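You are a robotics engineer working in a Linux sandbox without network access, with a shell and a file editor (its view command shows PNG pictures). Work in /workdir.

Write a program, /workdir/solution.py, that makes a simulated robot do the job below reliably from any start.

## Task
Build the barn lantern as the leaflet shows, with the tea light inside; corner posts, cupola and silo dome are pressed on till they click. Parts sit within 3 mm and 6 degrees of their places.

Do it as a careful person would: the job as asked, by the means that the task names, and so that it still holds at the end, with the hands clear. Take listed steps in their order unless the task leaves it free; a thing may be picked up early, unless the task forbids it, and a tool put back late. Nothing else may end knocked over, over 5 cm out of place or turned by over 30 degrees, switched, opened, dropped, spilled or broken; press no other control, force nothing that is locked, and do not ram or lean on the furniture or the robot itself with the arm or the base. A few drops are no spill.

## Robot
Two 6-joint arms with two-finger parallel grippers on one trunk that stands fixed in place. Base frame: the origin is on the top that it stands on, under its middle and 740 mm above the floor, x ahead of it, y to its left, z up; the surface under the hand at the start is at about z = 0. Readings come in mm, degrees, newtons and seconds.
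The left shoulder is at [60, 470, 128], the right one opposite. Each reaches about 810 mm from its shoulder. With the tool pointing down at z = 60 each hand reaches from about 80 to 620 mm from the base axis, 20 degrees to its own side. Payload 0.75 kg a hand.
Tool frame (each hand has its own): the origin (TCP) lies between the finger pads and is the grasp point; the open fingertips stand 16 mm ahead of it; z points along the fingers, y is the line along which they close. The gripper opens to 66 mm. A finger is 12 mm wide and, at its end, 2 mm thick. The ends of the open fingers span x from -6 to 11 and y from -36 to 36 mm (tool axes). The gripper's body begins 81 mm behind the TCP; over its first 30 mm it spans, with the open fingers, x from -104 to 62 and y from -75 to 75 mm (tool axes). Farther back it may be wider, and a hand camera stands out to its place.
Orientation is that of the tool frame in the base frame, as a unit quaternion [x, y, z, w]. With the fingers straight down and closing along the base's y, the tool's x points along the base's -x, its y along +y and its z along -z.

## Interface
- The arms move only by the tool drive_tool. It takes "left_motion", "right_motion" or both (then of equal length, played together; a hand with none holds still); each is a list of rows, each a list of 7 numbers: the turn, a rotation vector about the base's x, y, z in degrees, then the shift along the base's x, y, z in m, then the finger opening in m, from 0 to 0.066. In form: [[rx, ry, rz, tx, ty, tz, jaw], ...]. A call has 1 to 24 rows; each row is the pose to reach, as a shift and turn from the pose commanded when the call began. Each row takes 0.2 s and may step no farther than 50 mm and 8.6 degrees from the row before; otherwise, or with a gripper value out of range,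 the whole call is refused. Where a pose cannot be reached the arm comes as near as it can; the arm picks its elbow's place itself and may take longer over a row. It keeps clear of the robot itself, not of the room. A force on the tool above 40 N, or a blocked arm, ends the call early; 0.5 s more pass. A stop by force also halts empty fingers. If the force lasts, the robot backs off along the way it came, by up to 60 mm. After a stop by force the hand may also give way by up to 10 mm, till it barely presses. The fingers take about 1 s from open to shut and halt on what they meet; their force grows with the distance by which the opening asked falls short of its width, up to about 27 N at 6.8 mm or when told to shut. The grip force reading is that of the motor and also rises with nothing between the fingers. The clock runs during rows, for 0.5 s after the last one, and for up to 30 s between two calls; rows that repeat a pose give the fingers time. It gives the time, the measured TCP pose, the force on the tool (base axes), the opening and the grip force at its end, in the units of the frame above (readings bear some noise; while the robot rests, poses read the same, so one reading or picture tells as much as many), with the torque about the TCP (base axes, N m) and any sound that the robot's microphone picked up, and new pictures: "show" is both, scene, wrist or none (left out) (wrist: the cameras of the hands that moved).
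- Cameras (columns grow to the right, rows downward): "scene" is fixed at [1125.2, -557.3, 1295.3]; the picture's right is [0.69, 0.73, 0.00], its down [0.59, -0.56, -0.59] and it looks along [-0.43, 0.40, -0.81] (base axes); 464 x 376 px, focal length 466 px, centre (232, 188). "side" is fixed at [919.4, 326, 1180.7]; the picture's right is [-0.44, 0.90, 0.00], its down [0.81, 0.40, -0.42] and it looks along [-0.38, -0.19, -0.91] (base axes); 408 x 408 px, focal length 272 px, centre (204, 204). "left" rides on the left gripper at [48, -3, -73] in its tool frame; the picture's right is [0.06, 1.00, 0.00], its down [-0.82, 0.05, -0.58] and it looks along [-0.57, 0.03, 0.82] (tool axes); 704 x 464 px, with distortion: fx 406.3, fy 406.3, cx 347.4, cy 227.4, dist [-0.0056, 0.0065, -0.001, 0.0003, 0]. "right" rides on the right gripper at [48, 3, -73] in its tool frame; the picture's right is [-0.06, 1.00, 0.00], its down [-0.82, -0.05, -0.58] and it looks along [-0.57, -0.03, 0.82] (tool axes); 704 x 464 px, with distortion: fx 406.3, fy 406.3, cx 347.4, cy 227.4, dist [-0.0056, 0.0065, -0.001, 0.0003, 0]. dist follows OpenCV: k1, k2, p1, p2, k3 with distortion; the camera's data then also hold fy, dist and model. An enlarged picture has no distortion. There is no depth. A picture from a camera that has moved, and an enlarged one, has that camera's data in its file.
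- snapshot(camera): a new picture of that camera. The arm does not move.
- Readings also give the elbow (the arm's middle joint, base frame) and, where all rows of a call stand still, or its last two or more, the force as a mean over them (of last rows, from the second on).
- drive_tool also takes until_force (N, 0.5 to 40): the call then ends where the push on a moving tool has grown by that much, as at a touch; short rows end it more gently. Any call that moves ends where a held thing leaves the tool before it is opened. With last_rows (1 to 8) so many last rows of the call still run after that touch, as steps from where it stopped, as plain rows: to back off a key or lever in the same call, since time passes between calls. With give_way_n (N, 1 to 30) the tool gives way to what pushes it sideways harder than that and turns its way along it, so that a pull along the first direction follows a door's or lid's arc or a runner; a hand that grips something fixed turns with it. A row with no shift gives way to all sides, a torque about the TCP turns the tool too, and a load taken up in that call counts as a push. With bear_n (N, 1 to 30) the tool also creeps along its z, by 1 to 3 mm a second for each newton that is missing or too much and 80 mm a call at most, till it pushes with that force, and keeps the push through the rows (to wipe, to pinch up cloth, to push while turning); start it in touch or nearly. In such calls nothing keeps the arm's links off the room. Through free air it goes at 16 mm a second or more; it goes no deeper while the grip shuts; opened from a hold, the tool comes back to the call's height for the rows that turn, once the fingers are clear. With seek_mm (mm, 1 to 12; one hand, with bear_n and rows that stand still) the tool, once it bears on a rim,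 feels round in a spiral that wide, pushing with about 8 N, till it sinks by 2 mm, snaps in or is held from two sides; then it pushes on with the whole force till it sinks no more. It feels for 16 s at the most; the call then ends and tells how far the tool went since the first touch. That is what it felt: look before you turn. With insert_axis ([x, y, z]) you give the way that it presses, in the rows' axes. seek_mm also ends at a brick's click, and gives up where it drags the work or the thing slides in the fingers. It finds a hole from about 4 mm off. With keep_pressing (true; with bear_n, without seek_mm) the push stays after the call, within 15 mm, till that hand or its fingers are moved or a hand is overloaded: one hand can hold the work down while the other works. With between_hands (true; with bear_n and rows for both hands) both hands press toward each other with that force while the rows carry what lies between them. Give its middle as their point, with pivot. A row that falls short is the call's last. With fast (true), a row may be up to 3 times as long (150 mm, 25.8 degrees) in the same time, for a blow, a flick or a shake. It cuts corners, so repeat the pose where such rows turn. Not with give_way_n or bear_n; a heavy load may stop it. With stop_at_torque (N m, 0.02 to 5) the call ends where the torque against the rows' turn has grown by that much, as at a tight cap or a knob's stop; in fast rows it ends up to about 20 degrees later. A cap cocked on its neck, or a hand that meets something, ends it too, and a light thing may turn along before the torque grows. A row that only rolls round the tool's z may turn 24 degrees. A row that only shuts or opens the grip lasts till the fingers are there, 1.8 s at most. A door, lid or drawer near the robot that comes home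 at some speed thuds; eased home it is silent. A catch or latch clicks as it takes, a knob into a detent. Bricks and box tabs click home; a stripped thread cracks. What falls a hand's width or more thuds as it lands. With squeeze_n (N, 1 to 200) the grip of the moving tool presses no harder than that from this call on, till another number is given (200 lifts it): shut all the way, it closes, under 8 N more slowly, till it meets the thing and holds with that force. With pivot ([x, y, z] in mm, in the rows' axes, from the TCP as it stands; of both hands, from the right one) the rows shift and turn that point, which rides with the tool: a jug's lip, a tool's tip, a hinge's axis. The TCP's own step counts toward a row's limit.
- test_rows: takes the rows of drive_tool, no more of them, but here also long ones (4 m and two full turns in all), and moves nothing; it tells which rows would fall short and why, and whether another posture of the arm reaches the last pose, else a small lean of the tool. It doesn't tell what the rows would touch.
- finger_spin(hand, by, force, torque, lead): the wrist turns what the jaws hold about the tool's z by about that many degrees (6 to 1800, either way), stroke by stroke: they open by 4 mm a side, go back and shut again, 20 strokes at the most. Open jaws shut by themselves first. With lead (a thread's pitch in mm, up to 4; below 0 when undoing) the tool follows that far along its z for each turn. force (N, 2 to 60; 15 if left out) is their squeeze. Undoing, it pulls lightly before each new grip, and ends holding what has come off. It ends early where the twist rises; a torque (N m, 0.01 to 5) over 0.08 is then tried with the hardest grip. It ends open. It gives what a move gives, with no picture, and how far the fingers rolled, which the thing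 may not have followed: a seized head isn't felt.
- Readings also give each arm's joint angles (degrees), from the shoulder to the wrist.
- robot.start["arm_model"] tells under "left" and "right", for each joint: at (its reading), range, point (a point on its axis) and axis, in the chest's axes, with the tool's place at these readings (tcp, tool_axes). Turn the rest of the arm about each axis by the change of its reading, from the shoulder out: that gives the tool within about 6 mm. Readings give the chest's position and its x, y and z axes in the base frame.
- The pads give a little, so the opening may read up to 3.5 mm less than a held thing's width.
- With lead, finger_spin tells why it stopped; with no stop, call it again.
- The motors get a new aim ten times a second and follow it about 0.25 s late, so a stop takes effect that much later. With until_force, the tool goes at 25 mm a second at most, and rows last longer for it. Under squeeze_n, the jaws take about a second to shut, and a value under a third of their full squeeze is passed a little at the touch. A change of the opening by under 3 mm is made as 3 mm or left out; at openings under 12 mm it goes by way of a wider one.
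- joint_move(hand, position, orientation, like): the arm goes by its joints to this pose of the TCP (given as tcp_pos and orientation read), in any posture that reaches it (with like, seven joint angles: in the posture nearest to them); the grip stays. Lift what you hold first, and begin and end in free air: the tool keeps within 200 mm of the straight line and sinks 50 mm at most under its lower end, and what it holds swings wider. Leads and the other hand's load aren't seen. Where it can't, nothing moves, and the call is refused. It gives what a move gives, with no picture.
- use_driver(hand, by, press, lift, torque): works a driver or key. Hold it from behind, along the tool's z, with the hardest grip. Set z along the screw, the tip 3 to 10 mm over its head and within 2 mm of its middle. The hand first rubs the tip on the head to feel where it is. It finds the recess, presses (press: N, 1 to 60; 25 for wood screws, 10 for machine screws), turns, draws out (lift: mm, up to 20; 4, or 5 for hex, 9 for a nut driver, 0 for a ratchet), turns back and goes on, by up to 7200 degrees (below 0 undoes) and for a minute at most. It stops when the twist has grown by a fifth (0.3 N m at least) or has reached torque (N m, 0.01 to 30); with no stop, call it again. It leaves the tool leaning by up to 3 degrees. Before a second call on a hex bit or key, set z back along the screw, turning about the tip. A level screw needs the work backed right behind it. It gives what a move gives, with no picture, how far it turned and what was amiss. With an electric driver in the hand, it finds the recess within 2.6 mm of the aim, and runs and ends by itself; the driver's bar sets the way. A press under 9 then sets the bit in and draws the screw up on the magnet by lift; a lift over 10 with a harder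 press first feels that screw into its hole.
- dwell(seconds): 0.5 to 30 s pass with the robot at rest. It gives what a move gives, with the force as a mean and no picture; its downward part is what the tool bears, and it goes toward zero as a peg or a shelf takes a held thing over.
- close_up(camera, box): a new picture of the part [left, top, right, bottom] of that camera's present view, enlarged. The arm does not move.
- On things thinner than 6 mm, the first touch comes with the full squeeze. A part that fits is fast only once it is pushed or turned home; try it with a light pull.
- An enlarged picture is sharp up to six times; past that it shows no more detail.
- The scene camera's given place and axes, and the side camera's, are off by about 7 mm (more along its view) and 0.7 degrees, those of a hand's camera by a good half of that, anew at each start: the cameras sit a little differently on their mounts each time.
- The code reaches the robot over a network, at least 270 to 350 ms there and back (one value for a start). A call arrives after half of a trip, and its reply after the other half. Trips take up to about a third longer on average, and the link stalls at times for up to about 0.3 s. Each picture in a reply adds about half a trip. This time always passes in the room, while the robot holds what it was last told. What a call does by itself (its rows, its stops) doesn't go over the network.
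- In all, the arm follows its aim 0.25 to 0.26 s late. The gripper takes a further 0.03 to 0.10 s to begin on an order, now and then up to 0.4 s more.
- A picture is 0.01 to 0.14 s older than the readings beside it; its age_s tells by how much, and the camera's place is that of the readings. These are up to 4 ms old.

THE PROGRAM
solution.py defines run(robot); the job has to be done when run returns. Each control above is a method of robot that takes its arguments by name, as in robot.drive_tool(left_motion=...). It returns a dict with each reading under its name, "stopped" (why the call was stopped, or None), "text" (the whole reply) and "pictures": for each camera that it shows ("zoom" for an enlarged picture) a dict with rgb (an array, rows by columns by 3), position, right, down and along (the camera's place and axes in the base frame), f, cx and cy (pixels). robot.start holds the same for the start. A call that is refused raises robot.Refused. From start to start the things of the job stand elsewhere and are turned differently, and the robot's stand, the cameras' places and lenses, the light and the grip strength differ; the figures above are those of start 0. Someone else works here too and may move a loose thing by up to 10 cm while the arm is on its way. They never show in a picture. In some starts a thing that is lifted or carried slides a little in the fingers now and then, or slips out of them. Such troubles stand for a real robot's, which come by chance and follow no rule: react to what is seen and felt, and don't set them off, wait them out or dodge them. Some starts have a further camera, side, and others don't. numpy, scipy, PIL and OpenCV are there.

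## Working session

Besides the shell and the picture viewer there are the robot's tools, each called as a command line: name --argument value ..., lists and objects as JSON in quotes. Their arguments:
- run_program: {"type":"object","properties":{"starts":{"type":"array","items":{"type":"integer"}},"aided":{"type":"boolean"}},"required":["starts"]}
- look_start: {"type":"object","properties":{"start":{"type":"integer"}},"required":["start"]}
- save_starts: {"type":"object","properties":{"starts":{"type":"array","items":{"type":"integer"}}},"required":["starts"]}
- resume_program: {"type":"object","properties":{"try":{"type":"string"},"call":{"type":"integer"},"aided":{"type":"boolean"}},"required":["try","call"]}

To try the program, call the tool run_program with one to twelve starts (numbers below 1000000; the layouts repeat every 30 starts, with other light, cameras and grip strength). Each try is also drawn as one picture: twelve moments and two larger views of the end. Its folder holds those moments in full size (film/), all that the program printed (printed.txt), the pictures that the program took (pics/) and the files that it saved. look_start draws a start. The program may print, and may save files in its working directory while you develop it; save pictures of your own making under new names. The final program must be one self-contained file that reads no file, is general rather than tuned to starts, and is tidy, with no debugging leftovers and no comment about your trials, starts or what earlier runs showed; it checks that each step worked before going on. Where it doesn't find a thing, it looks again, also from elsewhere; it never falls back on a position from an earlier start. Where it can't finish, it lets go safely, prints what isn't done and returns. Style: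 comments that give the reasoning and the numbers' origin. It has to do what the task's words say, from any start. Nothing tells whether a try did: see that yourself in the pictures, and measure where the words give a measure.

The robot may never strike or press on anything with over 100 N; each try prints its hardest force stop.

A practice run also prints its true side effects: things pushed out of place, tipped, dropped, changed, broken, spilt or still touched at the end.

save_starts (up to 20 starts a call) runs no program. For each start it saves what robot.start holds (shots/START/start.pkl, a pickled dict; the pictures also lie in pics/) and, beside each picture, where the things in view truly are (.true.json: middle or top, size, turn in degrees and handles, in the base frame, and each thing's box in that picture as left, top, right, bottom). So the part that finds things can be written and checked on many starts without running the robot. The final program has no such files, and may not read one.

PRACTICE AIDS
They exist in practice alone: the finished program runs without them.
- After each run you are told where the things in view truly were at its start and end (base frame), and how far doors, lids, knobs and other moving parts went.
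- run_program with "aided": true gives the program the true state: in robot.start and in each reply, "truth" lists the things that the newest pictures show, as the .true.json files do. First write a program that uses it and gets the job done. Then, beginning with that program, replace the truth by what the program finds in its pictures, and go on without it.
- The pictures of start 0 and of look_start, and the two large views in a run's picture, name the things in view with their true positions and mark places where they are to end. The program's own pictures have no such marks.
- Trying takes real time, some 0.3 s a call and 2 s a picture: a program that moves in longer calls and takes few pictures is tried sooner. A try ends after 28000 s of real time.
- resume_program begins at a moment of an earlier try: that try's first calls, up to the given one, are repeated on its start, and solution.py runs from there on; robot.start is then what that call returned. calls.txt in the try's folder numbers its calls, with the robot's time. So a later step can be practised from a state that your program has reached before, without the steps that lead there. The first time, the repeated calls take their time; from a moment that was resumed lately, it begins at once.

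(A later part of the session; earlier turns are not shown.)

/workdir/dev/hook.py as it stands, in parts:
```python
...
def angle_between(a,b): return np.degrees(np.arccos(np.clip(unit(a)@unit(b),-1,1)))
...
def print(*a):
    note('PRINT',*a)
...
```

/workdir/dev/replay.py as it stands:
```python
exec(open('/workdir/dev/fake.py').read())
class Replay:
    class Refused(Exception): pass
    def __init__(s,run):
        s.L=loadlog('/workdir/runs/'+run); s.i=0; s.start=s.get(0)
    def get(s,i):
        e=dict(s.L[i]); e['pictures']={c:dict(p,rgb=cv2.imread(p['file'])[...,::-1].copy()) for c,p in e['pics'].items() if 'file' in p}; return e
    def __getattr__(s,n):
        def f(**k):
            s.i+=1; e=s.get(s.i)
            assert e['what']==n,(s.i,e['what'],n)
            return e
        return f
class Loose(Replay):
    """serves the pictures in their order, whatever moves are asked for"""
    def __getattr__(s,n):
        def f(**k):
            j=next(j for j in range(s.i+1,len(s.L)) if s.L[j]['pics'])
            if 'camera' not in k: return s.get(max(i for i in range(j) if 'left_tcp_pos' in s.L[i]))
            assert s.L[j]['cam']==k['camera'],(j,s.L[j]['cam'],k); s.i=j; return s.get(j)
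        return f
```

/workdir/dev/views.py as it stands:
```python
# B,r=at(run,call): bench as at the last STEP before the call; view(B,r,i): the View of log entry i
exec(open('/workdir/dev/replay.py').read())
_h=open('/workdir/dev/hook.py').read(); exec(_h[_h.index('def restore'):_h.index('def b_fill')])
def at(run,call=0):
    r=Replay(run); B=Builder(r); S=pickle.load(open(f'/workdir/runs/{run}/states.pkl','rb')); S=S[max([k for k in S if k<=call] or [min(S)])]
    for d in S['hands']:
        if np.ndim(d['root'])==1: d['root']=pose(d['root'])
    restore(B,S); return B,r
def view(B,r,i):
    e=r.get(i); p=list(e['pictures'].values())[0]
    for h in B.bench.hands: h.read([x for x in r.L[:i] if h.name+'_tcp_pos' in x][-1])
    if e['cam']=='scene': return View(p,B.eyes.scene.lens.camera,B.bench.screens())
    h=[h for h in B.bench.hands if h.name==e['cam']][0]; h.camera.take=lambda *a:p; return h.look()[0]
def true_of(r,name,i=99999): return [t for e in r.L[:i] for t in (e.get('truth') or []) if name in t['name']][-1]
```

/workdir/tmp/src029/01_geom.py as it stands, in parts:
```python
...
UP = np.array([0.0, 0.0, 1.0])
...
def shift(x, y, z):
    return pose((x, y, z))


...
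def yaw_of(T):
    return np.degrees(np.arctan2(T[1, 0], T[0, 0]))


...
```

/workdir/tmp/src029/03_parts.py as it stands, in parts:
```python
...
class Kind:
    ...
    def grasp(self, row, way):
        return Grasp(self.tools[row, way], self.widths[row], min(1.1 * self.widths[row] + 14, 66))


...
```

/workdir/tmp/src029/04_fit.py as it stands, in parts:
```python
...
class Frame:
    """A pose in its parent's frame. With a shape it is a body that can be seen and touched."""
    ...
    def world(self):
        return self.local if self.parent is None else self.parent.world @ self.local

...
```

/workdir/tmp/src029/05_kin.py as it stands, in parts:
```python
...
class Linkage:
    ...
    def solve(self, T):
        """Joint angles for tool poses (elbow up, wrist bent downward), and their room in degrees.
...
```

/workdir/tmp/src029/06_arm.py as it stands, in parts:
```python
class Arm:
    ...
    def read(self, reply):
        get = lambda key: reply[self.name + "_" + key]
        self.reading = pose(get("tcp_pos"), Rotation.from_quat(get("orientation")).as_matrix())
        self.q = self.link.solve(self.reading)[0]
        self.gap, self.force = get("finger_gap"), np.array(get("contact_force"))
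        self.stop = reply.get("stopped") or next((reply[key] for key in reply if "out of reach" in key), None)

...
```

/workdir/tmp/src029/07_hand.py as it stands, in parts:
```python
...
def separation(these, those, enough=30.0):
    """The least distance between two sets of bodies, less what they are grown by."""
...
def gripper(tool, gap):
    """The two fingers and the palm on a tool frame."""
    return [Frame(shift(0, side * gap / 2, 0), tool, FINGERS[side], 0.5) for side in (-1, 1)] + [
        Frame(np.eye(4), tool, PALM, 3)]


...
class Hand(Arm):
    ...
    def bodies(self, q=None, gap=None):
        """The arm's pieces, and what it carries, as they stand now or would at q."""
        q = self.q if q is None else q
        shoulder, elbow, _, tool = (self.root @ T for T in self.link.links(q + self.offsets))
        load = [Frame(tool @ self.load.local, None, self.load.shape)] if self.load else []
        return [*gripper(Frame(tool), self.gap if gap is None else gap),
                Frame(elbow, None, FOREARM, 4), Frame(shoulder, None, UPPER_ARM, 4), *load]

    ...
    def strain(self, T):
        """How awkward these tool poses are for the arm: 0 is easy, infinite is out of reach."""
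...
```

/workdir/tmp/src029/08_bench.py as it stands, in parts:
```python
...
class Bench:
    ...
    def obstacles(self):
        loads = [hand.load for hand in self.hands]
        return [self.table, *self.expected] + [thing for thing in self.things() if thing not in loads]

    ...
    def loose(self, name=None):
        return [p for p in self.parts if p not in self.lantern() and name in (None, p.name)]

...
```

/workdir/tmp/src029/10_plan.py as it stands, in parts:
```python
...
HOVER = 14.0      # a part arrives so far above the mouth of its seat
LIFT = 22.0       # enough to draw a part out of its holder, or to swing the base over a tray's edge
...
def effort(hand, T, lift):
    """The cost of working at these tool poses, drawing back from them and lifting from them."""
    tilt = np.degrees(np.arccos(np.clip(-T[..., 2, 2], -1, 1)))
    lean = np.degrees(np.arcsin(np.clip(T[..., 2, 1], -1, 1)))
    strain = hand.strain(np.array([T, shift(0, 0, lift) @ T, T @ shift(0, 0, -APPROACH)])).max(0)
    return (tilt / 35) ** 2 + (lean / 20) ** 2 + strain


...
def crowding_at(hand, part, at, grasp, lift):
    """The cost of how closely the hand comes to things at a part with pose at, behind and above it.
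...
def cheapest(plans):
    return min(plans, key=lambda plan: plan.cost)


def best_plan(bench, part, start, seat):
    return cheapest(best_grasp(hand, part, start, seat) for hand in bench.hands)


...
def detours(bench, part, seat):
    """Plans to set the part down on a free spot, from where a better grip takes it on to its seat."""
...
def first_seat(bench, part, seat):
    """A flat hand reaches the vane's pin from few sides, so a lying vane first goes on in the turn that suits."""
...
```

run_program --starts '[79,78,90,91,92,93,94,95,96,97,100,106]' --aided true

```text
start 79: the program ran to its end; ended at 2690 s after 1335 calls; force stops 0; side effects: none; picture: runs/029_start79/film.png
truly, at the start (base frame, mm): barn yard base middle [560.0, 88.0, 7.0], turned -13.0 degrees; led tea light middle [629.0, -149.0, 27.0], turned -90.0 degrees; barn side wall middle [564.0, -113.0, 40.0], turned 99.0 degrees; barn side wall middle [523.0, 279.0, 40.0], turned 96.0 degrees; barn door wall middle [545.0, -245.0, 60.0], turned 99.0 degrees; barn rear wall middle [469.0, 401.0, 60.0], turned 96.0 degrees; barn roof middle [451.0, -193.0, 43.0], turned 6.0 degrees; fish weather vane middle [356.0, 195.0, 23.0], turned -96.0 degrees; barn silo middle [409.0, 446.0, 58.0], turned 73.0 degrees; picket fence middle [449.0, 266.0, 28.0], turned 96.0 degrees; barn corner post middle [658.0, -260.0, 45.0], turned 99.0 degrees; barn corner post middle [574.0, 446.0, 45.0], turned 96.0 degrees; barn corner post middle [650.0, -205.0, 45.0], turned 99.0 degrees; barn corner post middle [580.0, 391.0, 45.0], turned 96.0 degrees; barn cupola middle [329.0, 246.0, 14.0], turned -118.0 degrees; silo dome middle [581.0, 312.0, 20.0], turned 76.0 degrees
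truly, at the end (base frame, mm): barn yard base middle [419.0, 68.0, 7.0], turned 76.0 degrees; led tea light middle [411.0, 41.0, 24.0], turned 32.0 degrees; barn side wall middle [401.0, 1.0, 47.0], turned 166.0 degrees; barn side wall middle [423.0, 82.0, 47.0], turned 166.0 degrees; barn door wall middle [457.0, 30.0, 67.0], turned 76.0 degrees; barn rear wall middle [368.0, 52.0, 67.0], turned 76.0 degrees; barn roof middle [411.0, 41.0, 107.0], turned 76.0 degrees; fish weather vane middle [411.0, 42.0, 173.0], turned 77.0 degrees; barn silo middle [412.0, 134.0, 55.0], turned 54.0 degrees; picket fence middle [481.0, 116.0, 25.0], turned 76.0 degrees; barn corner post middle [446.0, -11.0, 42.0], turned -104.0 degrees; barn corner post middle [357.0, 12.0, 42.0], turned -105.0 degrees; barn corner post middle [467.0, 71.0, 42.0], turned -104.0 degrees; barn corner post middle [377.0, 93.0, 42.0], turned 166.0 degrees; barn cupola middle [411.0, 41.0, 152.0], turned 97.0 degrees; silo dome middle [412.0, 134.0, 109.0], turned 109.0 degrees
seats 15 setbacks 3
MB 357 cpu 742 wall 4319

start 78: the program ran to its end; ended at 2497 s after 1349 calls; force stops 0; side effects: none; picture: runs/029_start78/film.png
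truly, at the start (base frame, mm): barn yard base middle [479.0, 117.0, 7.0], turned -71.0 degrees; led tea light middle [608.0, -96.0, 27.0], turned -147.0 degrees; barn side wall middle [500.0, -79.0, 40.0], turned 96.0 degrees; barn side wall middle [475.0, 341.0, 40.0], turned 92.0 degrees; barn door wall middle [474.0, -209.0, 60.0], turned 96.0 degrees; barn rear wall middle [430.0, 466.0, 60.0], turned 92.0 degrees; barn roof middle [390.0, -111.0, 43.0], turned 96.0 degrees; barn silo middle [509.0, 405.0, 58.0], turned 3.0 degrees; picket fence middle [400.0, 333.0, 28.0], turned 92.0 degrees; barn corner post middle [587.0, -230.0, 45.0], turned 96.0 degrees; barn corner post middle [538.0, 504.0, 45.0], turned 92.0 degrees; barn corner post middle [581.0, -175.0, 45.0], turned 96.0 degrees; barn corner post middle [541.0, 449.0, 45.0], turned 92.0 degrees; barn cupola middle [270.0, 333.0, 14.0], turned -6.0 degrees; silo dome middle [591.0, 286.0, 18.0], turned 123.0 degrees; barn lantern parts board middle [437.0, 404.0, 10.0], turned 92.0 degrees
truly, at the end (base frame, mm): barn yard base middle [358.0, 88.0, 7.0], turned 93.0 degrees; led tea light middle [360.0, 60.0, 24.0], turned -124.0 degrees; barn side wall middle [362.0, 18.0, 47.0], turned 3.0 degrees; barn side wall middle [358.0, 101.0, 47.0], turned 3.0 degrees; barn door wall middle [406.0, 62.0, 67.0], turned -87.0 degrees; barn rear wall middle [314.0, 57.0, 67.0], turned 93.0 degrees; barn roof middle [360.0, 59.0, 107.0], turned 93.0 degrees; fish weather vane middle [360.0, 59.0, 173.0], turned 93.0 degrees; barn silo middle [334.0, 149.0, 55.0], turned 49.0 degrees; picket fence middle [404.0, 152.0, 25.0], turned -87.0 degrees; barn corner post middle [316.0, 16.0, 42.0], turned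 -177.0 degrees; barn corner post middle [404.0, 104.0, 42.0], turned 3.0 degrees; barn corner post middle [408.0, 20.0, 42.0], turned -177.0 degrees; barn corner post middle [312.0, 100.0, 42.0], turned 93.0 degrees; barn cupola middle [360.0, 59.0, 152.0], turned 93.0 degrees; silo dome middle [334.0, 149.0, 109.0], turned 133.0 degrees
seats 15 setbacks 0
MB 328 cpu 354 wall 3865

start 90: the program ran to its end; ended at 2301 s after 1347 calls; force stops 0; side effects: none; picture: runs/029_start90/film.png
truly, at the start (base frame, mm): barn yard base middle [508.0, -4.0, 7.0], turned -146.0 degrees; led tea light middle [560.0, -379.0, 27.0], turned 129.0 degrees; barn side wall middle [524.0, -236.0, 40.0], turned 102.0 degrees; barn side wall middle [556.0, 210.0, 40.0], turned 85.0 degrees; barn door wall middle [510.0, -368.0, 60.0], turned 102.0 degrees; barn rear wall middle [527.0, 339.0, 60.0], turned 85.0 degrees; barn roof middle [408.0, -307.0, 43.0], turned 15.0 degrees; fish weather vane middle [267.0, 270.0, 15.0], turned 72.0 degrees; barn silo middle [482.0, 319.0, 58.0], turned -81.0 degrees; picket fence middle [481.0, 211.0, 28.0], turned 85.0 degrees; barn corner post middle [625.0, -379.0, 45.0], turned 102.0 degrees; barn corner post middle [639.0, 364.0, 45.0], turned 85.0 degrees; barn corner post middle [614.0, -325.0, 45.0], turned 102.0 degrees; barn corner post middle [635.0, 309.0, 45.0], turned 85.0 degrees; barn cupola middle [363.0, 321.0, 14.0], turned 133.0 degrees; silo dome middle [652.0, 208.0, 20.0], turned -89.0 degrees
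truly, at the end (base frame, mm): barn yard base middle [388.0, 27.0, 7.0], turned 79.0 degrees; led tea light middle [383.0, 0.0, 24.0], turned -50.0 degrees; barn side wall middle [375.0, -42.0, 47.0], turned 169.0 degrees; barn side wall middle [390.0, 40.0, 47.0], turned -11.0 degrees; barn door wall middle [427.0, -10.0, 67.0], turned -101.0 degrees; barn rear wall middle [337.0, 8.0, 67.0], turned 79.0 degrees; barn roof middle [381.0, -1.0, 107.0], turned 79.0 degrees; fish weather vane middle [381.0, 0.0, 173.0], turned 79.0 degrees; barn silo middle [378.0, 91.0, 55.0], turned -148.0 degrees; picket fence middle [447.0, 78.0, 25.0], turned 79.0 degrees; barn corner post middle [329.0, -33.0, 42.0], turned -10.0 degrees; barn corner post middle [345.0, 49.0, 42.0], turned -12.0 degrees; barn corner post middle [420.0, -51.0, 42.0], turned 79.0 degrees; barn corner post middle [435.0, 32.0, 42.0], turned -11.0 degrees; barn cupola middle [381.0, -1.0, 152.0], turned 96.0 degrees; silo dome middle [378.0, 91.0, 109.0], turned 176.0 degrees
seats 15 setbacks 0
MB 350 cpu 294 wall 3545

start 91: the program ran to its end; ended at 2353 s after 1372 calls; force stops 0; side effects: none; picture: runs/029_start91/film.png
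truly, at the start (base frame, mm): barn yard base middle [533.0, -11.0, 7.0], turned 94.0 degrees; led tea light middle [685.0, -313.0, 23.0], turned -44.0 degrees; barn side wall middle [561.0, -219.0, 40.0], turned 91.0 degrees; barn side wall middle [548.0, 195.0, 40.0], turned 93.0 degrees; barn door wall middle [523.0, -346.0, 60.0], turned 91.0 degrees; barn rear wall middle [501.0, 319.0, 60.0], turned 93.0 degrees; barn roof middle [448.0, -241.0, 43.0], turned 91.0 degrees; barn silo middle [446.0, 293.0, 58.0], turned -18.0 degrees; picket fence middle [473.0, 186.0, 28.0], turned 93.0 degrees; barn corner post middle [634.0, -377.0, 45.0], turned 91.0 degrees; barn corner post middle [609.0, 358.0, 45.0], turned 93.0 degrees; barn corner post middle [633.0, -322.0, 45.0], turned 91.0 degrees; barn corner post middle [612.0, 303.0, 45.0], turned 93.0 degrees; barn cupola middle [344.0, 289.0, 14.0], turned -73.0 degrees; silo dome middle [667.0, 149.0, 18.0], turned -118.0 degrees; cotton square middle [136.0, -932.0, 123.0], its own corners [[260.0, -1032.0, 123.0], [239.0, -816.0, 124.0], [19.0, -836.0, 123.0], [41.0, -1053.0, 124.0]], 100% lying open
truly, at the end (base frame, mm): barn yard base middle [422.0, -37.0, 7.0], turned 96.0 degrees; led tea light middle [425.0, -64.0, 24.0], turned 102.0 degrees; barn side wall middle [429.0, -107.0, 47.0], turned 5.0 degrees; barn side wall middle [421.0, -23.0, 47.0], turned -174.0 degrees; barn door wall middle [471.0, -61.0, 67.0], turned -84.0 degrees; barn rear wall middle [379.0, -70.0, 67.0], turned -84.0 degrees; barn roof middle [426.0, -65.0, 107.0], turned 96.0 degrees; fish weather vane middle [426.0, -65.0, 173.0], turned 96.0 degrees; barn silo middle [395.0, 23.0, 55.0], turned -83.0 degrees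; picket fence middle [464.0, 29.0, 25.0], turned 96.0 degrees; barn corner post middle [383.0, -111.0, 42.0], turned 96.0 degrees; barn corner post middle [467.0, -19.0, 42.0], turned 6.0 degrees; barn corner post middle [475.0, -102.0, 42.0], turned -175.0 degrees; barn corner post middle [375.0, -28.0, 42.0], turned 5.0 degrees; barn cupola middle [426.0, -65.0, 152.0], turned 97.0 degrees; silo dome middle [395.0, 23.0, 109.0], turned -121.0 degrees
seats 15 setbacks 0
MB 362 cpu 274 wall 3443

start 92: the program ran to its end; ended at 2326 s after 1254 calls; force stops 0; side effects: none; picture: runs/029_start92/film.png
truly, at the start (base frame, mm): barn yard base middle [467.0, 89.0, 7.0], turned -103.0 degrees; led tea light middle [541.0, -277.0, 27.0], turned -129.0 degrees; barn side wall middle [517.0, -151.0, 40.0], turned 90.0 degrees; barn side wall middle [558.0, 292.0, 40.0], turned 83.0 degrees; barn door wall middle [477.0, -278.0, 60.0], turned 90.0 degrees; barn rear wall middle [533.0, 423.0, 60.0], turned 83.0 degrees; barn roof middle [406.0, -135.0, 43.0], turned -31.0 degrees; fish weather vane middle [413.0, 272.0, 23.0], turned 158.0 degrees; barn silo middle [586.0, 447.0, 58.0], turned 169.0 degrees; picket fence middle [483.0, 296.0, 28.0], turned 83.0 degrees; barn corner post middle [587.0, -311.0, 45.0], turned 90.0 degrees; barn corner post middle [646.0, 443.0, 45.0], turned 83.0 degrees; barn corner post middle [587.0, -256.0, 45.0], turned 90.0 degrees; barn corner post middle [640.0, 388.0, 45.0], turned 83.0 degrees; barn cupola middle [364.0, 324.0, 14.0], turned 173.0 degrees; silo dome middle [659.0, 319.0, 20.0], turned -125.0 degrees
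truly, at the end (base frame, mm): barn yard base middle [405.0, 70.0, 7.0], turned 77.0 degrees; led tea light middle [399.0, 43.0, 24.0], turned -55.0 degrees; barn side wall middle [390.0, 2.0, 47.0], turned -13.0 degrees; barn side wall middle [408.0, 83.0, 47.0], turned -12.0 degrees; barn door wall middle [444.0, 32.0, 67.0], turned -103.0 degrees; barn rear wall middle [354.0, 52.0, 67.0], turned 77.0 degrees; barn roof middle [398.0, 42.0, 107.0], turned 77.0 degrees; fish weather vane middle [398.0, 42.0, 173.0], turned 78.0 degrees; barn silo middle [397.0, 134.0, 55.0], turned -132.0 degrees; picket fence middle [465.0, 119.0, 25.0], turned -102.0 degrees; barn corner post middle [345.0, 11.0, 42.0], turned 167.0 degrees; barn corner post middle [363.0, 93.0, 42.0], turned -102.0 degrees; barn corner post middle [435.0, -9.0, 42.0], turned 77.0 degrees; barn corner post middle [453.0, 73.0, 42.0], turned -12.0 degrees; barn cupola middle [398.0, 42.0, 152.0], turned 161.0 degrees; silo dome middle [397.0, 134.0, 109.0], turned 154.0 degrees
seats 15 setbacks 0
MB 334 cpu 281 wall 3579

start 93: the program ran to its end; ended at 2445 s after 1315 calls; force stops 0; side effects: none; picture: runs/029_start93/film.png
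truly, at the start (base frame, mm): barn yard base middle [534.0, 102.0, 7.0], turned -157.0 degrees; led tea light middle [613.0, -121.0, 27.0], turned 135.0 degrees; barn side wall middle [525.0, -128.0, 40.0], turned 99.0 degrees; barn side wall middle [483.0, 282.0, 40.0], turned 96.0 degrees; barn door wall middle [504.0, -260.0, 60.0], turned 99.0 degrees; barn rear wall middle [431.0, 404.0, 60.0], turned 96.0 degrees; barn roof middle [416.0, -165.0, 43.0], turned 99.0 degrees; fish weather vane middle [265.0, 309.0, 15.0], turned -5.0 degrees; barn silo middle [362.0, 414.0, 58.0], turned 71.0 degrees; picket fence middle [409.0, 269.0, 28.0], turned 96.0 degrees; barn corner post middle [618.0, -276.0, 45.0], turned 99.0 degrees; barn corner post middle [537.0, 448.0, 45.0], turned 96.0 degrees; barn corner post middle [610.0, -222.0, 45.0], turned 99.0 degrees; barn corner post middle [542.0, 393.0, 45.0], turned 96.0 degrees; barn cupola middle [320.0, 181.0, 14.0], turned -130.0 degrees; silo dome middle [532.0, 271.0, 20.0], turned -116.0 degrees
truly, at the end (base frame, mm): barn yard base middle [380.0, 26.0, 7.0], turned 100.0 degrees; led tea light middle [386.0, -1.0, 24.0], turned -146.0 degrees; barn side wall middle [393.0, -43.0, 47.0], turned 10.0 degrees; barn side wall middle [378.0, 40.0, 47.0], turned 10.0 degrees; barn door wall middle [431.0, 7.0, 67.0], turned -80.0 degrees; barn rear wall middle [340.0, -9.0, 67.0], turned -80.0 degrees; barn roof middle [385.0, -1.0, 107.0], turned -80.0 degrees; fish weather vane middle [384.0, -1.0, 173.0], turned 100.0 degrees; barn silo middle [349.0, 83.0, 55.0], turned 9.0 degrees; picket fence middle [417.0, 95.0, 25.0], turned -80.0 degrees; barn corner post middle [438.0, -35.0, 42.0], turned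 100.0 degrees; barn corner post middle [423.0, 48.0, 42.0], turned -170.0 degrees; barn corner post middle [347.0, -51.0, 42.0], turned -170.0 degrees; barn corner post middle [333.0, 32.0, 42.0], turned -80.0 degrees; barn cupola middle [385.0, -1.0, 152.0], turned 125.0 degrees; silo dome middle [349.0, 83.0, 109.0], turned -139.0 degrees
seats 15 setbacks 0
MB 371 cpu 320 wall 3773

start 94: the program ran to its end; ended at 2360 s after 1176 calls; force stops 0; side effects: none; picture: runs/029_start94/film.png
truly, at the start (base frame, mm): barn yard base middle [544.0, -41.0, 7.0], turned -114.0 degrees; led tea light middle [543.0, -283.0, 27.0], turned -9.0 degrees; barn side wall middle [467.0, -253.0, 40.0], turned 96.0 degrees; barn side wall middle [530.0, 171.0, 40.0], turned 84.0 degrees; barn door wall middle [442.0, -384.0, 60.0], turned 96.0 degrees; barn rear wall middle [505.0, 302.0, 60.0], turned 84.0 degrees; barn roof middle [369.0, -256.0, 43.0], turned -92.0 degrees; fish weather vane middle [353.0, 109.0, 15.0], turned 162.0 degrees; barn silo middle [427.0, 376.0, 58.0], turned -105.0 degrees; picket fence middle [455.0, 175.0, 28.0], turned 84.0 degrees; barn corner post middle [555.0, -404.0, 45.0], turned 96.0 degrees; barn corner post middle [618.0, 322.0, 45.0], turned 84.0 degrees; barn corner post middle [548.0, -350.0, 45.0], turned 96.0 degrees; barn corner post middle [612.0, 267.0, 45.0], turned 84.0 degrees; barn cupola middle [362.0, 207.0, 22.0], turned 116.0 degrees; silo dome middle [629.0, 185.0, 20.0], turned -93.0 degrees
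truly, at the end (base frame, mm): barn yard base middle [425.0, -61.0, 7.0], turned 111.0 degrees; led tea light middle [435.0, -87.0, 24.0], turned -67.0 degrees; barn side wall middle [420.0, -49.0, 47.0], turned 21.0 degrees; barn side wall middle [451.0, -126.0, 47.0], turned -159.0 degrees; barn door wall middle [478.0, -71.0, 67.0], turned -69.0 degrees; barn rear wall middle [392.0, -104.0, 67.0], turned 111.0 degrees; barn roof middle [436.0, -87.0, 107.0], turned -69.0 degrees; fish weather vane middle [436.0, -87.0, 173.0], turned 111.0 degrees; barn silo middle [382.0, -11.0, 55.0], turned -35.0 degrees; picket fence middle [448.0, 14.0, 25.0], turned 111.0 degrees; barn corner post middle [377.0, -64.0, 42.0], turned 21.0 degrees; barn corner post middle [407.0, -143.0, 42.0], turned -159.0 degrees; barn corner post middle [463.0, -31.0, 42.0], turned 21.0 degrees; barn corner post middle [493.0, -110.0, 42.0], turned -159.0 degrees; barn cupola middle [436.0, -87.0, 152.0], turned 110.0 degrees; silo dome middle [382.0, -11.0, 109.0], turned -140.0 degrees
seats 15 setbacks 0
MB 356 cpu 497 wall 3780

start 95: the program ran to its end; ended at 2385 s after 1299 calls; force stops 0; side effects: none; picture: runs/029_start95/film.png
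truly, at the start (base frame, mm): barn yard base middle [454.0, 66.0, 7.0], turned -25.0 degrees; led tea light middle [556.0, -177.0, 27.0], turned 88.0 degrees; barn side wall middle [507.0, -169.0, 40.0], turned 102.0 degrees; barn side wall middle [511.0, 274.0, 40.0], turned 88.0 degrees; barn door wall middle [495.0, -301.0, 60.0], turned 102.0 degrees; barn rear wall middle [474.0, 402.0, 60.0], turned 88.0 degrees; barn roof middle [383.0, -176.0, 43.0], turned 118.0 degrees; fish weather vane middle [317.0, 254.0, 15.0], turned -88.0 degrees; barn silo middle [404.0, 463.0, 58.0], turned 22.0 degrees; picket fence middle [436.0, 271.0, 28.0], turned 88.0 degrees; barn corner post middle [610.0, -310.0, 45.0], turned 102.0 degrees; barn corner post middle [585.0, 432.0, 45.0], turned 88.0 degrees; barn corner post middle [598.0, -256.0, 45.0], turned 102.0 degrees; barn corner post middle [583.0, 377.0, 45.0], turned 88.0 degrees; barn cupola middle [293.0, 363.0, 14.0], turned -34.0 degrees; silo dome middle [623.0, 226.0, 19.0], turned 132.0 degrees
truly, at the end (base frame, mm): barn yard base middle [370.0, 49.0, 7.0], turned 76.0 degrees; led tea light middle [364.0, 21.0, 24.0], turned 99.0 degrees; barn side wall middle [353.0, -19.0, 47.0], turned 167.0 degrees; barn side wall middle [374.0, 62.0, 47.0], turned 166.0 degrees; barn door wall middle [408.0, 10.0, 67.0], turned 76.0 degrees; barn rear wall middle [319.0, 32.0, 67.0], turned 76.0 degrees; barn roof middle [363.0, 21.0, 107.0], turned 76.0 degrees; fish weather vane middle [364.0, 21.0, 173.0], turned 76.0 degrees; barn silo middle [363.0, 114.0, 55.0], turned -92.0 degrees; picket fence middle [432.0, 98.0, 25.0], turned -104.0 degrees; barn corner post middle [309.0, -8.0, 42.0], turned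 77.0 degrees; barn corner post middle [418.0, 52.0, 42.0], turned 166.0 degrees; barn corner post middle [398.0, -30.0, 42.0], turned 76.0 degrees; barn corner post middle [329.0, 73.0, 42.0], turned 76.0 degrees; barn cupola middle [363.0, 21.0, 152.0], turned 167.0 degrees; silo dome middle [363.0, 114.0, 109.0], turned 86.0 degrees
seats 15 setbacks 1
MB 325 cpu 316 wall 3716

start 96: the program ran to its end; ended at 3021 s after 1580 calls; force stops 0; side effects: none; picture: runs/029_start96/film.png
truly, at the start (base frame, mm): barn yard base middle [470.0, -111.0, 7.0], turned -169.0 degrees; led tea light middle [413.0, -416.0, 27.0], turned -69.0 degrees; barn side wall middle [411.0, -321.0, 40.0], turned 87.0 degrees; barn side wall middle [543.0, 93.0, 40.0], turned 75.0 degrees; barn door wall middle [365.0, -446.0, 60.0], turned 87.0 degrees; barn rear wall middle [537.0, 226.0, 60.0], turned 75.0 degrees; barn roof middle [313.0, -296.0, 43.0], turned -83.0 degrees; fish weather vane middle [336.0, 65.0, 4.0], turned 124.0 degrees; barn silo middle [448.0, 222.0, 58.0], turned -110.0 degrees; picket fence middle [470.0, 107.0, 28.0], turned 75.0 degrees; barn corner post middle [474.0, -484.0, 45.0], turned 87.0 degrees; barn corner post middle [652.0, 229.0, 45.0], turned 75.0 degrees; barn corner post middle [476.0, -429.0, 45.0], turned 87.0 degrees; barn corner post middle [638.0, 176.0, 45.0], turned 75.0 degrees; barn cupola middle [347.0, 171.0, 14.0], turned 20.0 degrees; silo dome middle [646.0, 20.0, 18.0], turned -123.0 degrees
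truly, at the end (base frame, mm): barn yard base middle [370.0, -80.0, 7.0], turned -19.0 degrees; led tea light middle [343.0, -71.0, 24.0], turned 27.0 degrees; barn side wall middle [383.0, -85.0, 47.0], turned 71.0 degrees; barn side wall middle [304.0, -59.0, 47.0], turned 71.0 degrees; barn door wall middle [329.0, -115.0, 67.0], turned 161.0 degrees; barn rear wall middle [358.0, -28.0, 67.0], turned 161.0 degrees; barn roof middle [343.0, -72.0, 107.0], turned 161.0 degrees; fish weather vane middle [344.0, -72.0, 173.0], turned -18.0 degrees; barn silo middle [435.0, -80.0, 55.0], turned 90.0 degrees; picket fence middle [413.0, -145.0, 25.0], turned 161.0 degrees; barn corner post middle [289.0, -102.0, 42.0], turned 71.0 degrees; barn corner post middle [318.0, -14.0, 42.0], turned -19.0 degrees; barn corner post middle [368.0, -129.0, 42.0], turned 161.0 degrees; barn corner post middle [398.0, -41.0, 42.0], turned -19.0 degrees; barn cupola middle [343.0, -72.0, 152.0], turned -42.0 degrees; silo dome middle [435.0, -80.0, 109.0], turned 142.0 degrees
seats 15 setbacks 1
MB 369 cpu 581 wall 4615

start 97: the program ran to its end; ended at 2418 s after 1390 calls; force stops 0; side effects: none; picture: runs/029_start97/film.png
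truly, at the start (base frame, mm): barn yard base middle [500.0, 10.0, 7.0], turned -177.0 degrees; led tea light middle [612.0, -351.0, 27.0], turned 87.0 degrees; barn side wall middle [571.0, -207.0, 40.0], turned 105.0 degrees; barn side wall middle [516.0, 237.0, 40.0], turned 94.0 degrees; barn door wall middle [564.0, -340.0, 60.0], turned 105.0 degrees; barn rear wall middle [466.0, 360.0, 60.0], turned 94.0 degrees; barn roof middle [466.0, -255.0, 43.0], turned 105.0 degrees; fish weather vane middle [269.0, 316.0, 15.0], turned -12.0 degrees; barn silo middle [384.0, 320.0, 58.0], turned -5.0 degrees; picket fence middle [441.0, 226.0, 28.0], turned 94.0 degrees; barn corner post middle [679.0, -344.0, 45.0], turned 105.0 degrees; barn corner post middle [573.0, 402.0, 45.0], turned 94.0 degrees; barn corner post middle [665.0, -291.0, 45.0], turned 105.0 degrees; barn corner post middle [577.0, 347.0, 45.0], turned 94.0 degrees; barn cupola middle [345.0, 254.0, 22.0], turned -16.0 degrees; silo dome middle [628.0, 180.0, 18.0], turned 170.0 degrees
truly, at the end (base frame, mm): barn yard base middle [421.0, -16.0, 7.0], turned 93.0 degrees; led tea light middle [423.0, -44.0, 24.0], turned -18.0 degrees; barn side wall middle [425.0, -85.0, 47.0], turned 3.0 degrees; barn side wall middle [421.0, -2.0, 47.0], turned 3.0 degrees; barn door wall middle [469.0, -42.0, 67.0], turned 93.0 degrees; barn rear wall middle [377.0, -47.0, 67.0], turned -87.0 degrees; barn roof middle [423.0, -44.0, 107.0], turned -87.0 degrees; fish weather vane middle [423.0, -44.0, 173.0], turned 94.0 degrees; barn silo middle [397.0, 44.0, 55.0], turned -141.0 degrees; picket fence middle [466.0, 48.0, 25.0], turned 93.0 degrees; barn corner post middle [471.0, -83.0, 42.0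], turned 93.0 degrees; barn corner post middle [375.0, -5.0, 42.0], turned -177.0 degrees; barn corner post middle [379.0, -88.0, 42.0], turned -87.0 degrees; barn corner post middle [467.0, 0.0, 42.0], turned -88.0 degrees; barn cupola middle [423.0, -44.0, 152.0], turned 145.0 degrees; silo dome middle [397.0, 44.0, 109.0], turned 83.0 degrees
seats 15 setbacks 0
MB 335 cpu 307 wall 3718

start 100: the program ran to its end; ended at 2312 s after 1322 calls; force stops 0; side effects: none; picture: runs/029_start100/film.png
truly, at the start (base frame, mm): barn yard base middle [568.0, 6.0, 7.0], turned -25.0 degrees; led tea light middle [438.0, -318.0, 27.0], turned -41.0 degrees; barn side wall middle [543.0, -175.0, 40.0], turned 83.0 degrees; barn side wall middle [584.0, 212.0, 40.0], turned 81.0 degrees; barn door wall middle [488.0, -297.0, 60.0], turned 83.0 degrees; barn rear wall middle [565.0, 344.0, 60.0], turned 81.0 degrees; barn roof middle [428.0, -182.0, 43.0], turned 83.0 degrees; fish weather vane middle [310.0, 309.0, 15.0], turned -35.0 degrees; barn silo middle [510.0, 395.0, 58.0], turned 107.0 degrees; picket fence middle [510.0, 220.0, 28.0], turned 81.0 degrees; barn corner post middle [594.0, -342.0, 45.0], turned 83.0 degrees; barn corner post middle [679.0, 359.0, 45.0], turned 81.0 degrees; barn corner post middle [600.0, -288.0, 45.0], turned 83.0 degrees; barn corner post middle [670.0, 305.0, 45.0], turned 81.0 degrees; barn cupola middle [369.0, 333.0, 14.0], turned -56.0 degrees; silo dome middle [672.0, 171.0, 20.0], turned -40.0 degrees
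truly, at the end (base frame, mm): barn yard base middle [427.0, 44.0, 7.0], turned 65.0 degrees; led tea light middle [415.0, 19.0, 24.0], turned 62.0 degrees; barn side wall middle [397.0, -19.0, 47.0], turned -25.0 degrees; barn side wall middle [433.0, 56.0, 47.0], turned 155.0 degrees; barn door wall middle [457.0, -1.0, 67.0], turned 65.0 degrees; barn rear wall middle [373.0, 37.0, 67.0], turned 65.0 degrees; barn roof middle [415.0, 18.0, 107.0], turned -115.0 degrees; fish weather vane middle [416.0, 19.0, 173.0], turned 65.0 degrees; barn silo middle [434.0, 109.0, 55.0], turned 69.0 degrees; picket fence middle [497.0, 80.0, 25.0], turned 65.0 degrees; barn corner post middle [439.0, -39.0, 42.0], turned -115.0 degrees; barn corner post middle [356.0, 0.0, 42.0], turned -24.0 degrees; barn corner post middle [475.0, 37.0, 42.0], turned 65.0 degrees; barn corner post middle [391.0, 76.0, 42.0], turned 66.0 degrees; barn cupola middle [415.0, 18.0, 152.0], turned 130.0 degrees; silo dome middle [434.0, 109.0, 109.0], turned -27.0 degrees
seats 15 setbacks 0
MB 355 cpu 264 wall 3424

start 106: the program ran to its end; ended at 2752 s after 1509 calls; force stops 0; side effects: none; picture: runs/029_start106/film.png
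truly, at the start (base frame, mm): barn yard base middle [582.0, 93.0, 7.0], turned -82.0 degrees; led tea light middle [567.0, -204.0, 27.0], turned -106.0 degrees; barn side wall middle [541.0, -113.0, 40.0], turned 100.0 degrees; barn side wall middle [527.0, 288.0, 40.0], turned 94.0 degrees; barn door wall middle [524.0, -245.0, 60.0], turned 100.0 degrees; barn rear wall middle [479.0, 412.0, 60.0], turned 94.0 degrees; barn roof middle [441.0, -231.0, 43.0], turned 4.0 degrees; fish weather vane middle [310.0, 376.0, 4.0], turned -95.0 degrees; barn silo middle [440.0, 548.0, 21.0], turned 2.0 degrees; picket fence middle [453.0, 278.0, 28.0], turned 94.0 degrees; barn corner post middle [638.0, -258.0, 45.0], turned 100.0 degrees; barn corner post middle [587.0, 452.0, 45.0], turned 94.0 degrees; barn corner post middle [628.0, -204.0, 45.0], turned 100.0 degrees; barn corner post middle [590.0, 397.0, 45.0], turned 94.0 degrees; barn cupola middle [393.0, 307.0, 22.0], turned -107.0 degrees; silo dome middle [624.0, 332.0, 20.0], turned -143.0 degrees
truly, at the end (base frame, mm): barn yard base middle [410.0, 56.0, 7.0], turned 88.0 degrees; led tea light middle [408.0, 28.0, 24.0], turned -46.0 degrees; barn side wall middle [407.0, -15.0, 47.0], turned -2.0 degrees; barn side wall middle [411.0, 69.0, 47.0], turned -2.0 degrees; barn door wall middle [455.0, 25.0, 67.0], turned 88.0 degrees; barn rear wall middle [363.0, 29.0, 67.0], turned -92.0 degrees; barn roof middle [408.0, 27.0, 107.0], turned -92.0 degrees; fish weather vane middle [409.0, 28.0, 173.0], turned 87.0 degrees; barn silo middle [390.0, 119.0, 55.0], turned -165.0 degrees; picket fence middle [460.0, 116.0, 25.0], turned -92.0 degrees; barn corner post middle [453.0, -16.0, 42.0],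 turned 178.0 degrees; barn corner post middle [456.0, 68.0, 42.0], turned 178.0 degrees; barn corner post middle [364.0, 71.0, 42.0], turned 88.0 degrees; barn cupola middle [408.0, 27.0, 152.0], turned 117.0 degrees; silo dome middle [390.0, 119.0, 109.0], turned -23.0 degrees; barn lantern parts board middle [487.0, 350.0, 10.0], turned 94.0 degrees
seats 15 setbacks 1
MB 332 cpu 498 wall 4361
```

```bash
cd /workdir; for s in 79 95 96 106; do echo == $s; grep -E "PRINT|TRAY|STOP|SEEK|EXC|FAILED" runs/029_start$s/notes.txt | cut -c1-160; done; grep -h -A1 "picked vane gap 4" runs/029_*/notes.txt | grep -v "^--" | cut -c12-110 | paste - - | sed 's/off[^]]*]//' | cut -c1-130; grep "CARRY" runs/029_*/notes.txt | awk '{for(i=1;i<=NF;i++) if($i=="cost" && $(i+1)>5.5) print}' | cut -c10-150; cat tmp/simA.txt; grep -c "SEEK" runs/029_*/notes.txt | tr '\n' ' '
```

```text
== 79
 166  412.2 PRINT Setback: no hand can take the tea light to its seat.
 176  476.8 PRINT Setback: no hand can take the tea light to its seat.
 186  543.6 PRINT Setback: no hand can take the tea light to its seat.
== 95
 132  342.5 PRINT Setback: something keeps the fingers from the base.
== 96
1025 1930.7 PRINT Setback: no hand can take the vane to its seat.
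== 106
 130  338.1 PRINT Setback: the base is no longer where it was.
   picked vane gap 41.80 	   gauge vane  ag 0.88 v6 t2 chg [-0.4  0.3 -1.   0.4  0.5  0.4] err [-2.2  1.7  0.8] tilt 1/1 seat
   picked vane gap 41.90 	   gauge vane  ag 0.84 v6 t6 chg [-0.5 -0.  -0.2  0.3  0.   0.4] err [ 3.  -0.5 -0.3] tilt 1/0 seat
   picked vane gap 41.60 	   gauge vane  ag 0.89 v6 t2 chg [ 0.2  0.1 -1.3  0.9  0.1  0.1] err [ 1.  -4.4  0.1] tilt 1/1 seat
   picked vane gap 41.80 	   gauge vane  ag 0.86 v6 t2 chg [-0.5  0.7 -0.4  0.6  0.5  0.6] err [-1.4 -3.5  0.7] tilt 1/1 seat
start106/notes.txt: 967 1725.4 CARRY vane left cost 7.42 slant 100 from [309. 376.   4.] to [380. 375.  13.] DETOUR
start106/notes.txt:1022 1839.6 CARRY vane left cost 7.42 slant 100 from [381. 375.  11.] to [380. 375.  13.] DETOUR
start106/notes.txt:1077 1952.1 CARRY vane left cost 7.42 slant 100 from [381. 375.  11.] to [380. 375.  13.] DETOUR
start106/notes.txt:1130 2061.9 CARRY vane left cost 8.78 slant 85 from [381. 375.  11.] to [408.  27. 173.] 
start79/notes.txt: 197  613.2 CARRY tea light right cost 5.65 slant 25 from [ 634. -149.   27.] to [ 355. -350.   18.] DETOUR
start79/notes.txt: 253  724.9 CARRY tea light right cost 5.53 slant 35 from [ 356. -351.   19.] to [397.  58.  25.] 
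start96/notes.txt: 857 1552.0 CARRY vane left cost 7.46 slant 105 from [332.  64.   3.] to [180. 250.   5.] DETOUR
start96/notes.txt: 912 1680.3 CARRY vane left cost 7.46 slant 100 from [180. 248.   4.] to [305. 150.   5.] DETOUR
start96/notes.txt: 969 1805.6 CARRY vane left cost 7.46 slant 100 from [306. 148.   3.] to [305. 150.   5.] DETOUR
start96/notes.txt:1035 1976.8 CARRY vane left cost 5.70 slant 100 from [305. 150.   4.] to [205. 225.   5.] DETOUR
start96/notes.txt:1091 2106.8 CARRY vane left cost 5.70 slant 100 from [205. 224.   3.] to [205. 225.   5.] DETOUR
start96/notes.txt:1146 2233.1 CARRY vane left cost 5.70 slant 100 from [206. 224.   4.] to [205. 225.   5.] DETOUR
start96/notes.txt:1197 2342.2 CARRY vane left cost 6.83 slant 75 from [205. 224.   4.] to [340. -71. 173.] 
start96/notes.txt:1435 2760.8 CARRY dome left cost 7.26 slant 60 from [642.  21.  17.] to [432. -79. 109.] 
start96/notes.txt:1499 2873.9 CARRY fence right cost 5.52 slant 35 from [466. 107.  27.] to [ 410. -146.   26.] 
0 [tea  rR->388,26,79] (cupo:l3.3/w28/2>2) 113s 255MB
1 [tea  l->393,-41,94] (tea :r1.8/w38/19>0) (cupo:l3.1/w28/2>2) (vane:l3.1/w4/0>0) (dome:l3.9/w44/30>35) 152s 255MB
4 [tea  rr->424,-1,66] (vane:l4.4/w4/5>5) vane:l4.4/w44/41>41 75s 255MB
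5 [tea  l->374,46,80] (cupo:l3.2/w28/2>3) (dome:l2.2/w44/14>35) 174s 255MB
6 [tea  R->350,-91,71] (vane:r7.2/w10/6>7) (vane:r7.2/w10/23>75 PERCH-15) (dome:l3.6/w44/47>30) 1073s 344MB
7 [tea  L->420,-10,93] (vane:l2.7/w4/0>0) (dome:l2.3/w44/18>35) 189s 344MB
9 [tea  r->360,15,82] (dome:l2.3/w44/35>20) 161s 344MB
runs/029_start100/notes.txt:0 runs/029_start106/notes.txt:0 runs/029_start78/notes.txt:0 runs/029_start79/notes.txt:0 runs/029_start90/notes.txt:0 runs/029_start91/notes.txt:0 runs/029_start92/notes.txt:0 runs/029_start93/notes.txt:0 runs/029_start94/notes.txt:0 runs/029_start95/notes.txt:0 runs/029_start96/notes.txt:0 runs/029_start97/notes.txt:0 
```

```bash
cd /workdir && sed -n '/STEP vane/,/DONE vane/p' runs/029_start106/notes.txt | grep -v " aim \|sink" | cut -c1-175 | awk 'NR<10 || NR>21'; cat > tmp/lv.py <<'E'
import sys
exec(open('/workdir/dev/views.py').read())
np.set_printoptions(precision=1,suppress=True,linewidth=200)
run_,call=sys.argv[1],int(sys.argv[2])
B,r=at(run_,call); b=B.bench; p=b.loose('vane')[0]; goal=[s for s in b.seats if s.name=='vane'][0]
for h in b.hands: h.q=h.rest; h.frame.local=h.tool
def show(pl):
    print('plan %.2f'%pl.cost,pl.hand.name,pl.seat.middle,'yaw %.0f'%yaw_of(pl.seat.world))
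    if pl.grasp is None: return
    h=pl.hand
    for at_,lift in (start,LIFT),(pl.seat.world@pl.spin,pl.seat.entry+HOVER):
        T=at_@pl.grasp.tool; q,room=h.solve(T)
        near=sorted((round(separation([x],[t],15),1),n,getattr(t,'name','table')) for x,n in zip(h.bodies(q,pl.grasp.opening),'f f palm fore upper'.split()) for t in b.obstacles() if t is not p)[:3]
        print('  tilt %.0f lean %.0f effort %.2f strain'%(angle_between(T[:3,2],-UP),np.degrees(np.arcsin(T[2,1])),effort(h,T,lift)),h.strain(np.array([T,shift(0,0,lift)@T,T@shift(0,0,-45)])),'q',q,'crowd %.2f %.0f'%crowding_at(h,p,at_,pl.grasp,lift),'own %.1f'%separation(gripper(Frame(T),pl.grasp.opening),[Frame(at_,None,p.shape)]),*['%s/%s %.1f'%(n,t,d) for d,n,t in near])
start=p.world; t=time.time(); seat=first_seat(b,p,goal); print('first_seat %.0fs'%(time.time()-t)); show(best_plan(b,p,p.world,seat))
t=time.time(); W=detours(b,p,seat); print('detours %.0fs'%(time.time()-t),[round(w.cost,1) for w in W])
w=cheapest(W); show(w); start=w.seat.world; show(best_plan(b,p,start,seat))
E
OMP_NUM_THREADS=1 python3 tmp/lv.py 029_start106 967
```

```text
 958 1710.6 STEP vane 1
 967 1725.4   gauge vane  ag 0.84 v4 t7 chg [-0.3  0.7 -0.2  1.9  0.9  0. ] err [-0.7  0.4 -0.3] tilt 99/99
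 967 1725.4 CARRY vane left cost 7.42 slant 100 from [309. 376.   4.] to [380. 375.  13.] DETOUR
 977 1767.7   picked vane gap 8.80 off [-0.9 -1.1  0.2]
 991 1794.9   gauge vane  ag 0.85 v6 t2 chg [ 0.7 -0.3  0.6 -0.3  0.3 -0.3] err [ 0.4 -0.6 -1.5] tilt 98/98 seat [ -0.6 -21.5  -3.4   0.1  -0.2  -0.4] base [0. 0. 0.]
 996 1798.8   gauge vane  ag 0.85 v4 t7 chg [-0.1 -0.   0.2 -0.2 -0.3 -0. ] err [ 0.5 -0.6 -1.3] tilt 98/98 seat [ -1.2 -11.8  -2.8  -0.3   0.3   0.1] base [0. 0. 0.]
1010 1811.5   gauge vane  ag 0.84 v4 t6 chg [ 0.1 -0.1 -0.1 -0.   1.  -0. ] err [ 0.7  0.  -0.8] tilt 97/98 seat [ 0.3  1.7  0.8  1.2 -0.  -0.3] base [0. 0. 0.]
1022 1839.6   gauge vane  ag 0.80 v4 t7 chg [-0.   0.5  0.3 -0.7  1.9  0. ] err [ 0.8  0.2 -0.5] tilt 99/99
1022 1839.6 CARRY vane left cost 7.42 slant 100 from [381. 375.  11.] to [380. 375.  13.] DETOUR
1142 2106.2   picked vane gap 8.80 off [ 0.  -0.9  0.6]
1154 2130.5   gauge vane  ag 0.84 v6 t7 chg [-0.4  0.8 -1.7 -1.   0.4 -0.3] err [-0.   0.2 -0. ] tilt 0/0 seat [-0.6 -2.  28.2 -0.4  0.2  1.6] base [ 0.1  0.1 -0.1]
1159 2136.3   gauge vane  ag 0.85 v4 t7 chg [-0.  -0.2  0.4 -0.2 -0.3 -0.3] err [-0.6 -0.2  0.6] tilt 1/0 seat [ 1.8  0.8 16.3  0.3 -0.4  0.5] base [ 0.  -0.3 -0.1]
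1173 2149.8   gauge vane  ag 0.84 v4 t7 chg [-0.4 -0.1 -0.   0.3  0.5  0.4] err [-1.3 -0.1 -0. ] tilt 1/0 seat [ 0.2 -0.3 -0.1 -0.2  0.6 -0.6] base [-0.3  0.4  0.2]
1176 2158.4 STEP vane 1
1187 2177.6   gauge vane  ag 0.84 v4 t6 chg [ 0.3  0.4 -0.8 -0.6  0.3  0.1] err [-1.   0.  -0.6] tilt 1/1
1187 2177.6 CARRY vane left cost 1.97 slant 15 from [408.  27. 172.] to [530. 150.  15.] DETOUR
1198 2197.4   picked vane gap 2.80 off [ 0.6 -1.   0.5]
1210 2220.8   gauge vane  ag 0.81 v6 t7 chg [-0.7  0.1 -0.7 -0.8 -0.  -0.4] err [-0.3 -0.3 -0. ] tilt 1/1 seat [-0.9  0.1 24.  -0.7  0.1  0.4] base [0. 0. 0.]
1215 2225.7   gauge vane  ag 0.82 v4 t7 chg [ 0.2  0.1 -0.3  0.2  0.1  0.1] err [-0.4 -0.4  0.3] tilt 0/0 seat [-0.3 -0.5 12.3  0.1 -0.1  0. ] base [0. 0. 0.]
1231 2240.7   gauge vane  ag 0.83 v4 t7 chg [-0.1  0.   0.  -0.1 -0.2  0. ] err [ 0.  -0.5  0.6] tilt 0/0 seat [-0.2  1.2  0.6  0.3  0.4 -0.1] base [0. 0. 0.]
1244 2271.0   gauge vane  ag 0.87 v4 t2 chg [-0.2  0.3 -0.3 -0.4  0.3  0.2] err [-0.1 -1.2  0.1] tilt 0/0
1244 2271.0 CARRY vane left cost 1.36 slant 15 from [531. 150.  15.] to [408.  26. 173.] 
1259 2293.3   picked vane gap 2.80 off [ 0.4 -0.7 -0.6]
1272 2321.8   gauge vane  ag 0.86 v6 t2 chg [ 0.  -0.4  0.2 -0.1 -0.  -0.4] err [ 0.1 -0.5  0.7] tilt 0/0 seat [ 0.2  0.1 26.4 -0.1  0.4  0.8] base [-0.3  0.  -0.1]
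1277 2326.0   gauge vane  ag 0.86 v4 t7 chg [ 0.2  0.2 -0.2 -0.5  0.  -0.3] err [-0.2 -0.8  0.3] tilt 1/0 seat [ 0.6 -0.1 17.  -0.6 -0.  -0. ] base [-0.3  0.2  0. ]
1295 2344.0   gauge vane  ag 0.86 v4 t2 chg [-0.1  0.1  0.   0.1  0.2 -0. ] err [-0.6 -0.8  0. ] tilt 1/1 seat [-0.7  0.2  0.5  2.1 -3.5 -0.2] base [ 0.2  0.5 -0.1]
1302 2351.4   gauge vane  ag 0.89 v4 t2 chg [ 0.4 -0.1 -0.   0.4  0.6 -0.3] err [-0.4 -1.1  0.2] tilt 0/0 seat [-0.7 -0.   0.5  2.  -3.5 -0.7] base [ 0.1 -0.1  0.1]
1302 2351.4 DONE vane [-0.7 -0.   0.5  2.  -3.5 -0.7]
first_seat 13s
plan 8.57 left [408.1  27.2 173.3] yaw 148
  tilt 15 lean 2 effort 0.19 strain [0. 0. 0.] q [-22.8  -8.1 146.1   6.9  27.6 157.8] crowd 1.04 25 own 0.8 f/table 0.5 f/table 1.2 f/tray 14.4
  tilt 85 lean 0 effort 6.88 strain [1.  1.  0.9] q [-29.9  44.4  68.  -84.2  89.9 114.6] crowd 1.96 25 own 0.8 f/cupola 4.4 f/cupola 4.7 f/base 15.0
detours 9s [np.float64(7.5), np.float64(7.4), np.float64(7.4), np.float64(7.4), np.float64(7.4), np.float64(7.5), np.float64(7.4), np.float64(7.4), np.float64(7.4), np.float64(7.4), np.float64(7.4), np.float64(7.6)]
plan 7.42 left [380.  375.   12.7] yaw -60
  tilt 2 lean -2 effort 0.01 strain [0. 0. 0.] q [-18.7   0.5 133.7  -2.1  45.6 -10.7] crowd 0.19 25 own 2.2 f/table 1.6 f/table 2.4 f/tray 10.4
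  tilt 2 lean 0 effort 0.00 strain [0. 0. 0.] q [-19.3   5.8 124.3   2.5  48.5 131.4] crowd 0.02 25 own 2.2 f/tray 2.5 f/tray 2.5 f/table 10.3
plan 7.42 left [408.1  27.2 173.3] yaw 148
  tilt 28 lean 0 effort 0.64 strain [0. 0. 0.] q [ -7.5  20.5 107.3 -16.7  75.6 152.3] crowd 1.00 25 own 0.9 f/tray 0.7 f/tray 0.7 f/table 8.5
  tilt 70 lean -0 effort 4.48 strain [0.5 0.5 0.4] q [-31.   40.8  65.3 -70.1  85.3 -72.5] crowd 2.81 25 own 0.9 f/cupola 4.2 f/cupola 4.7 f/base 15.0
```

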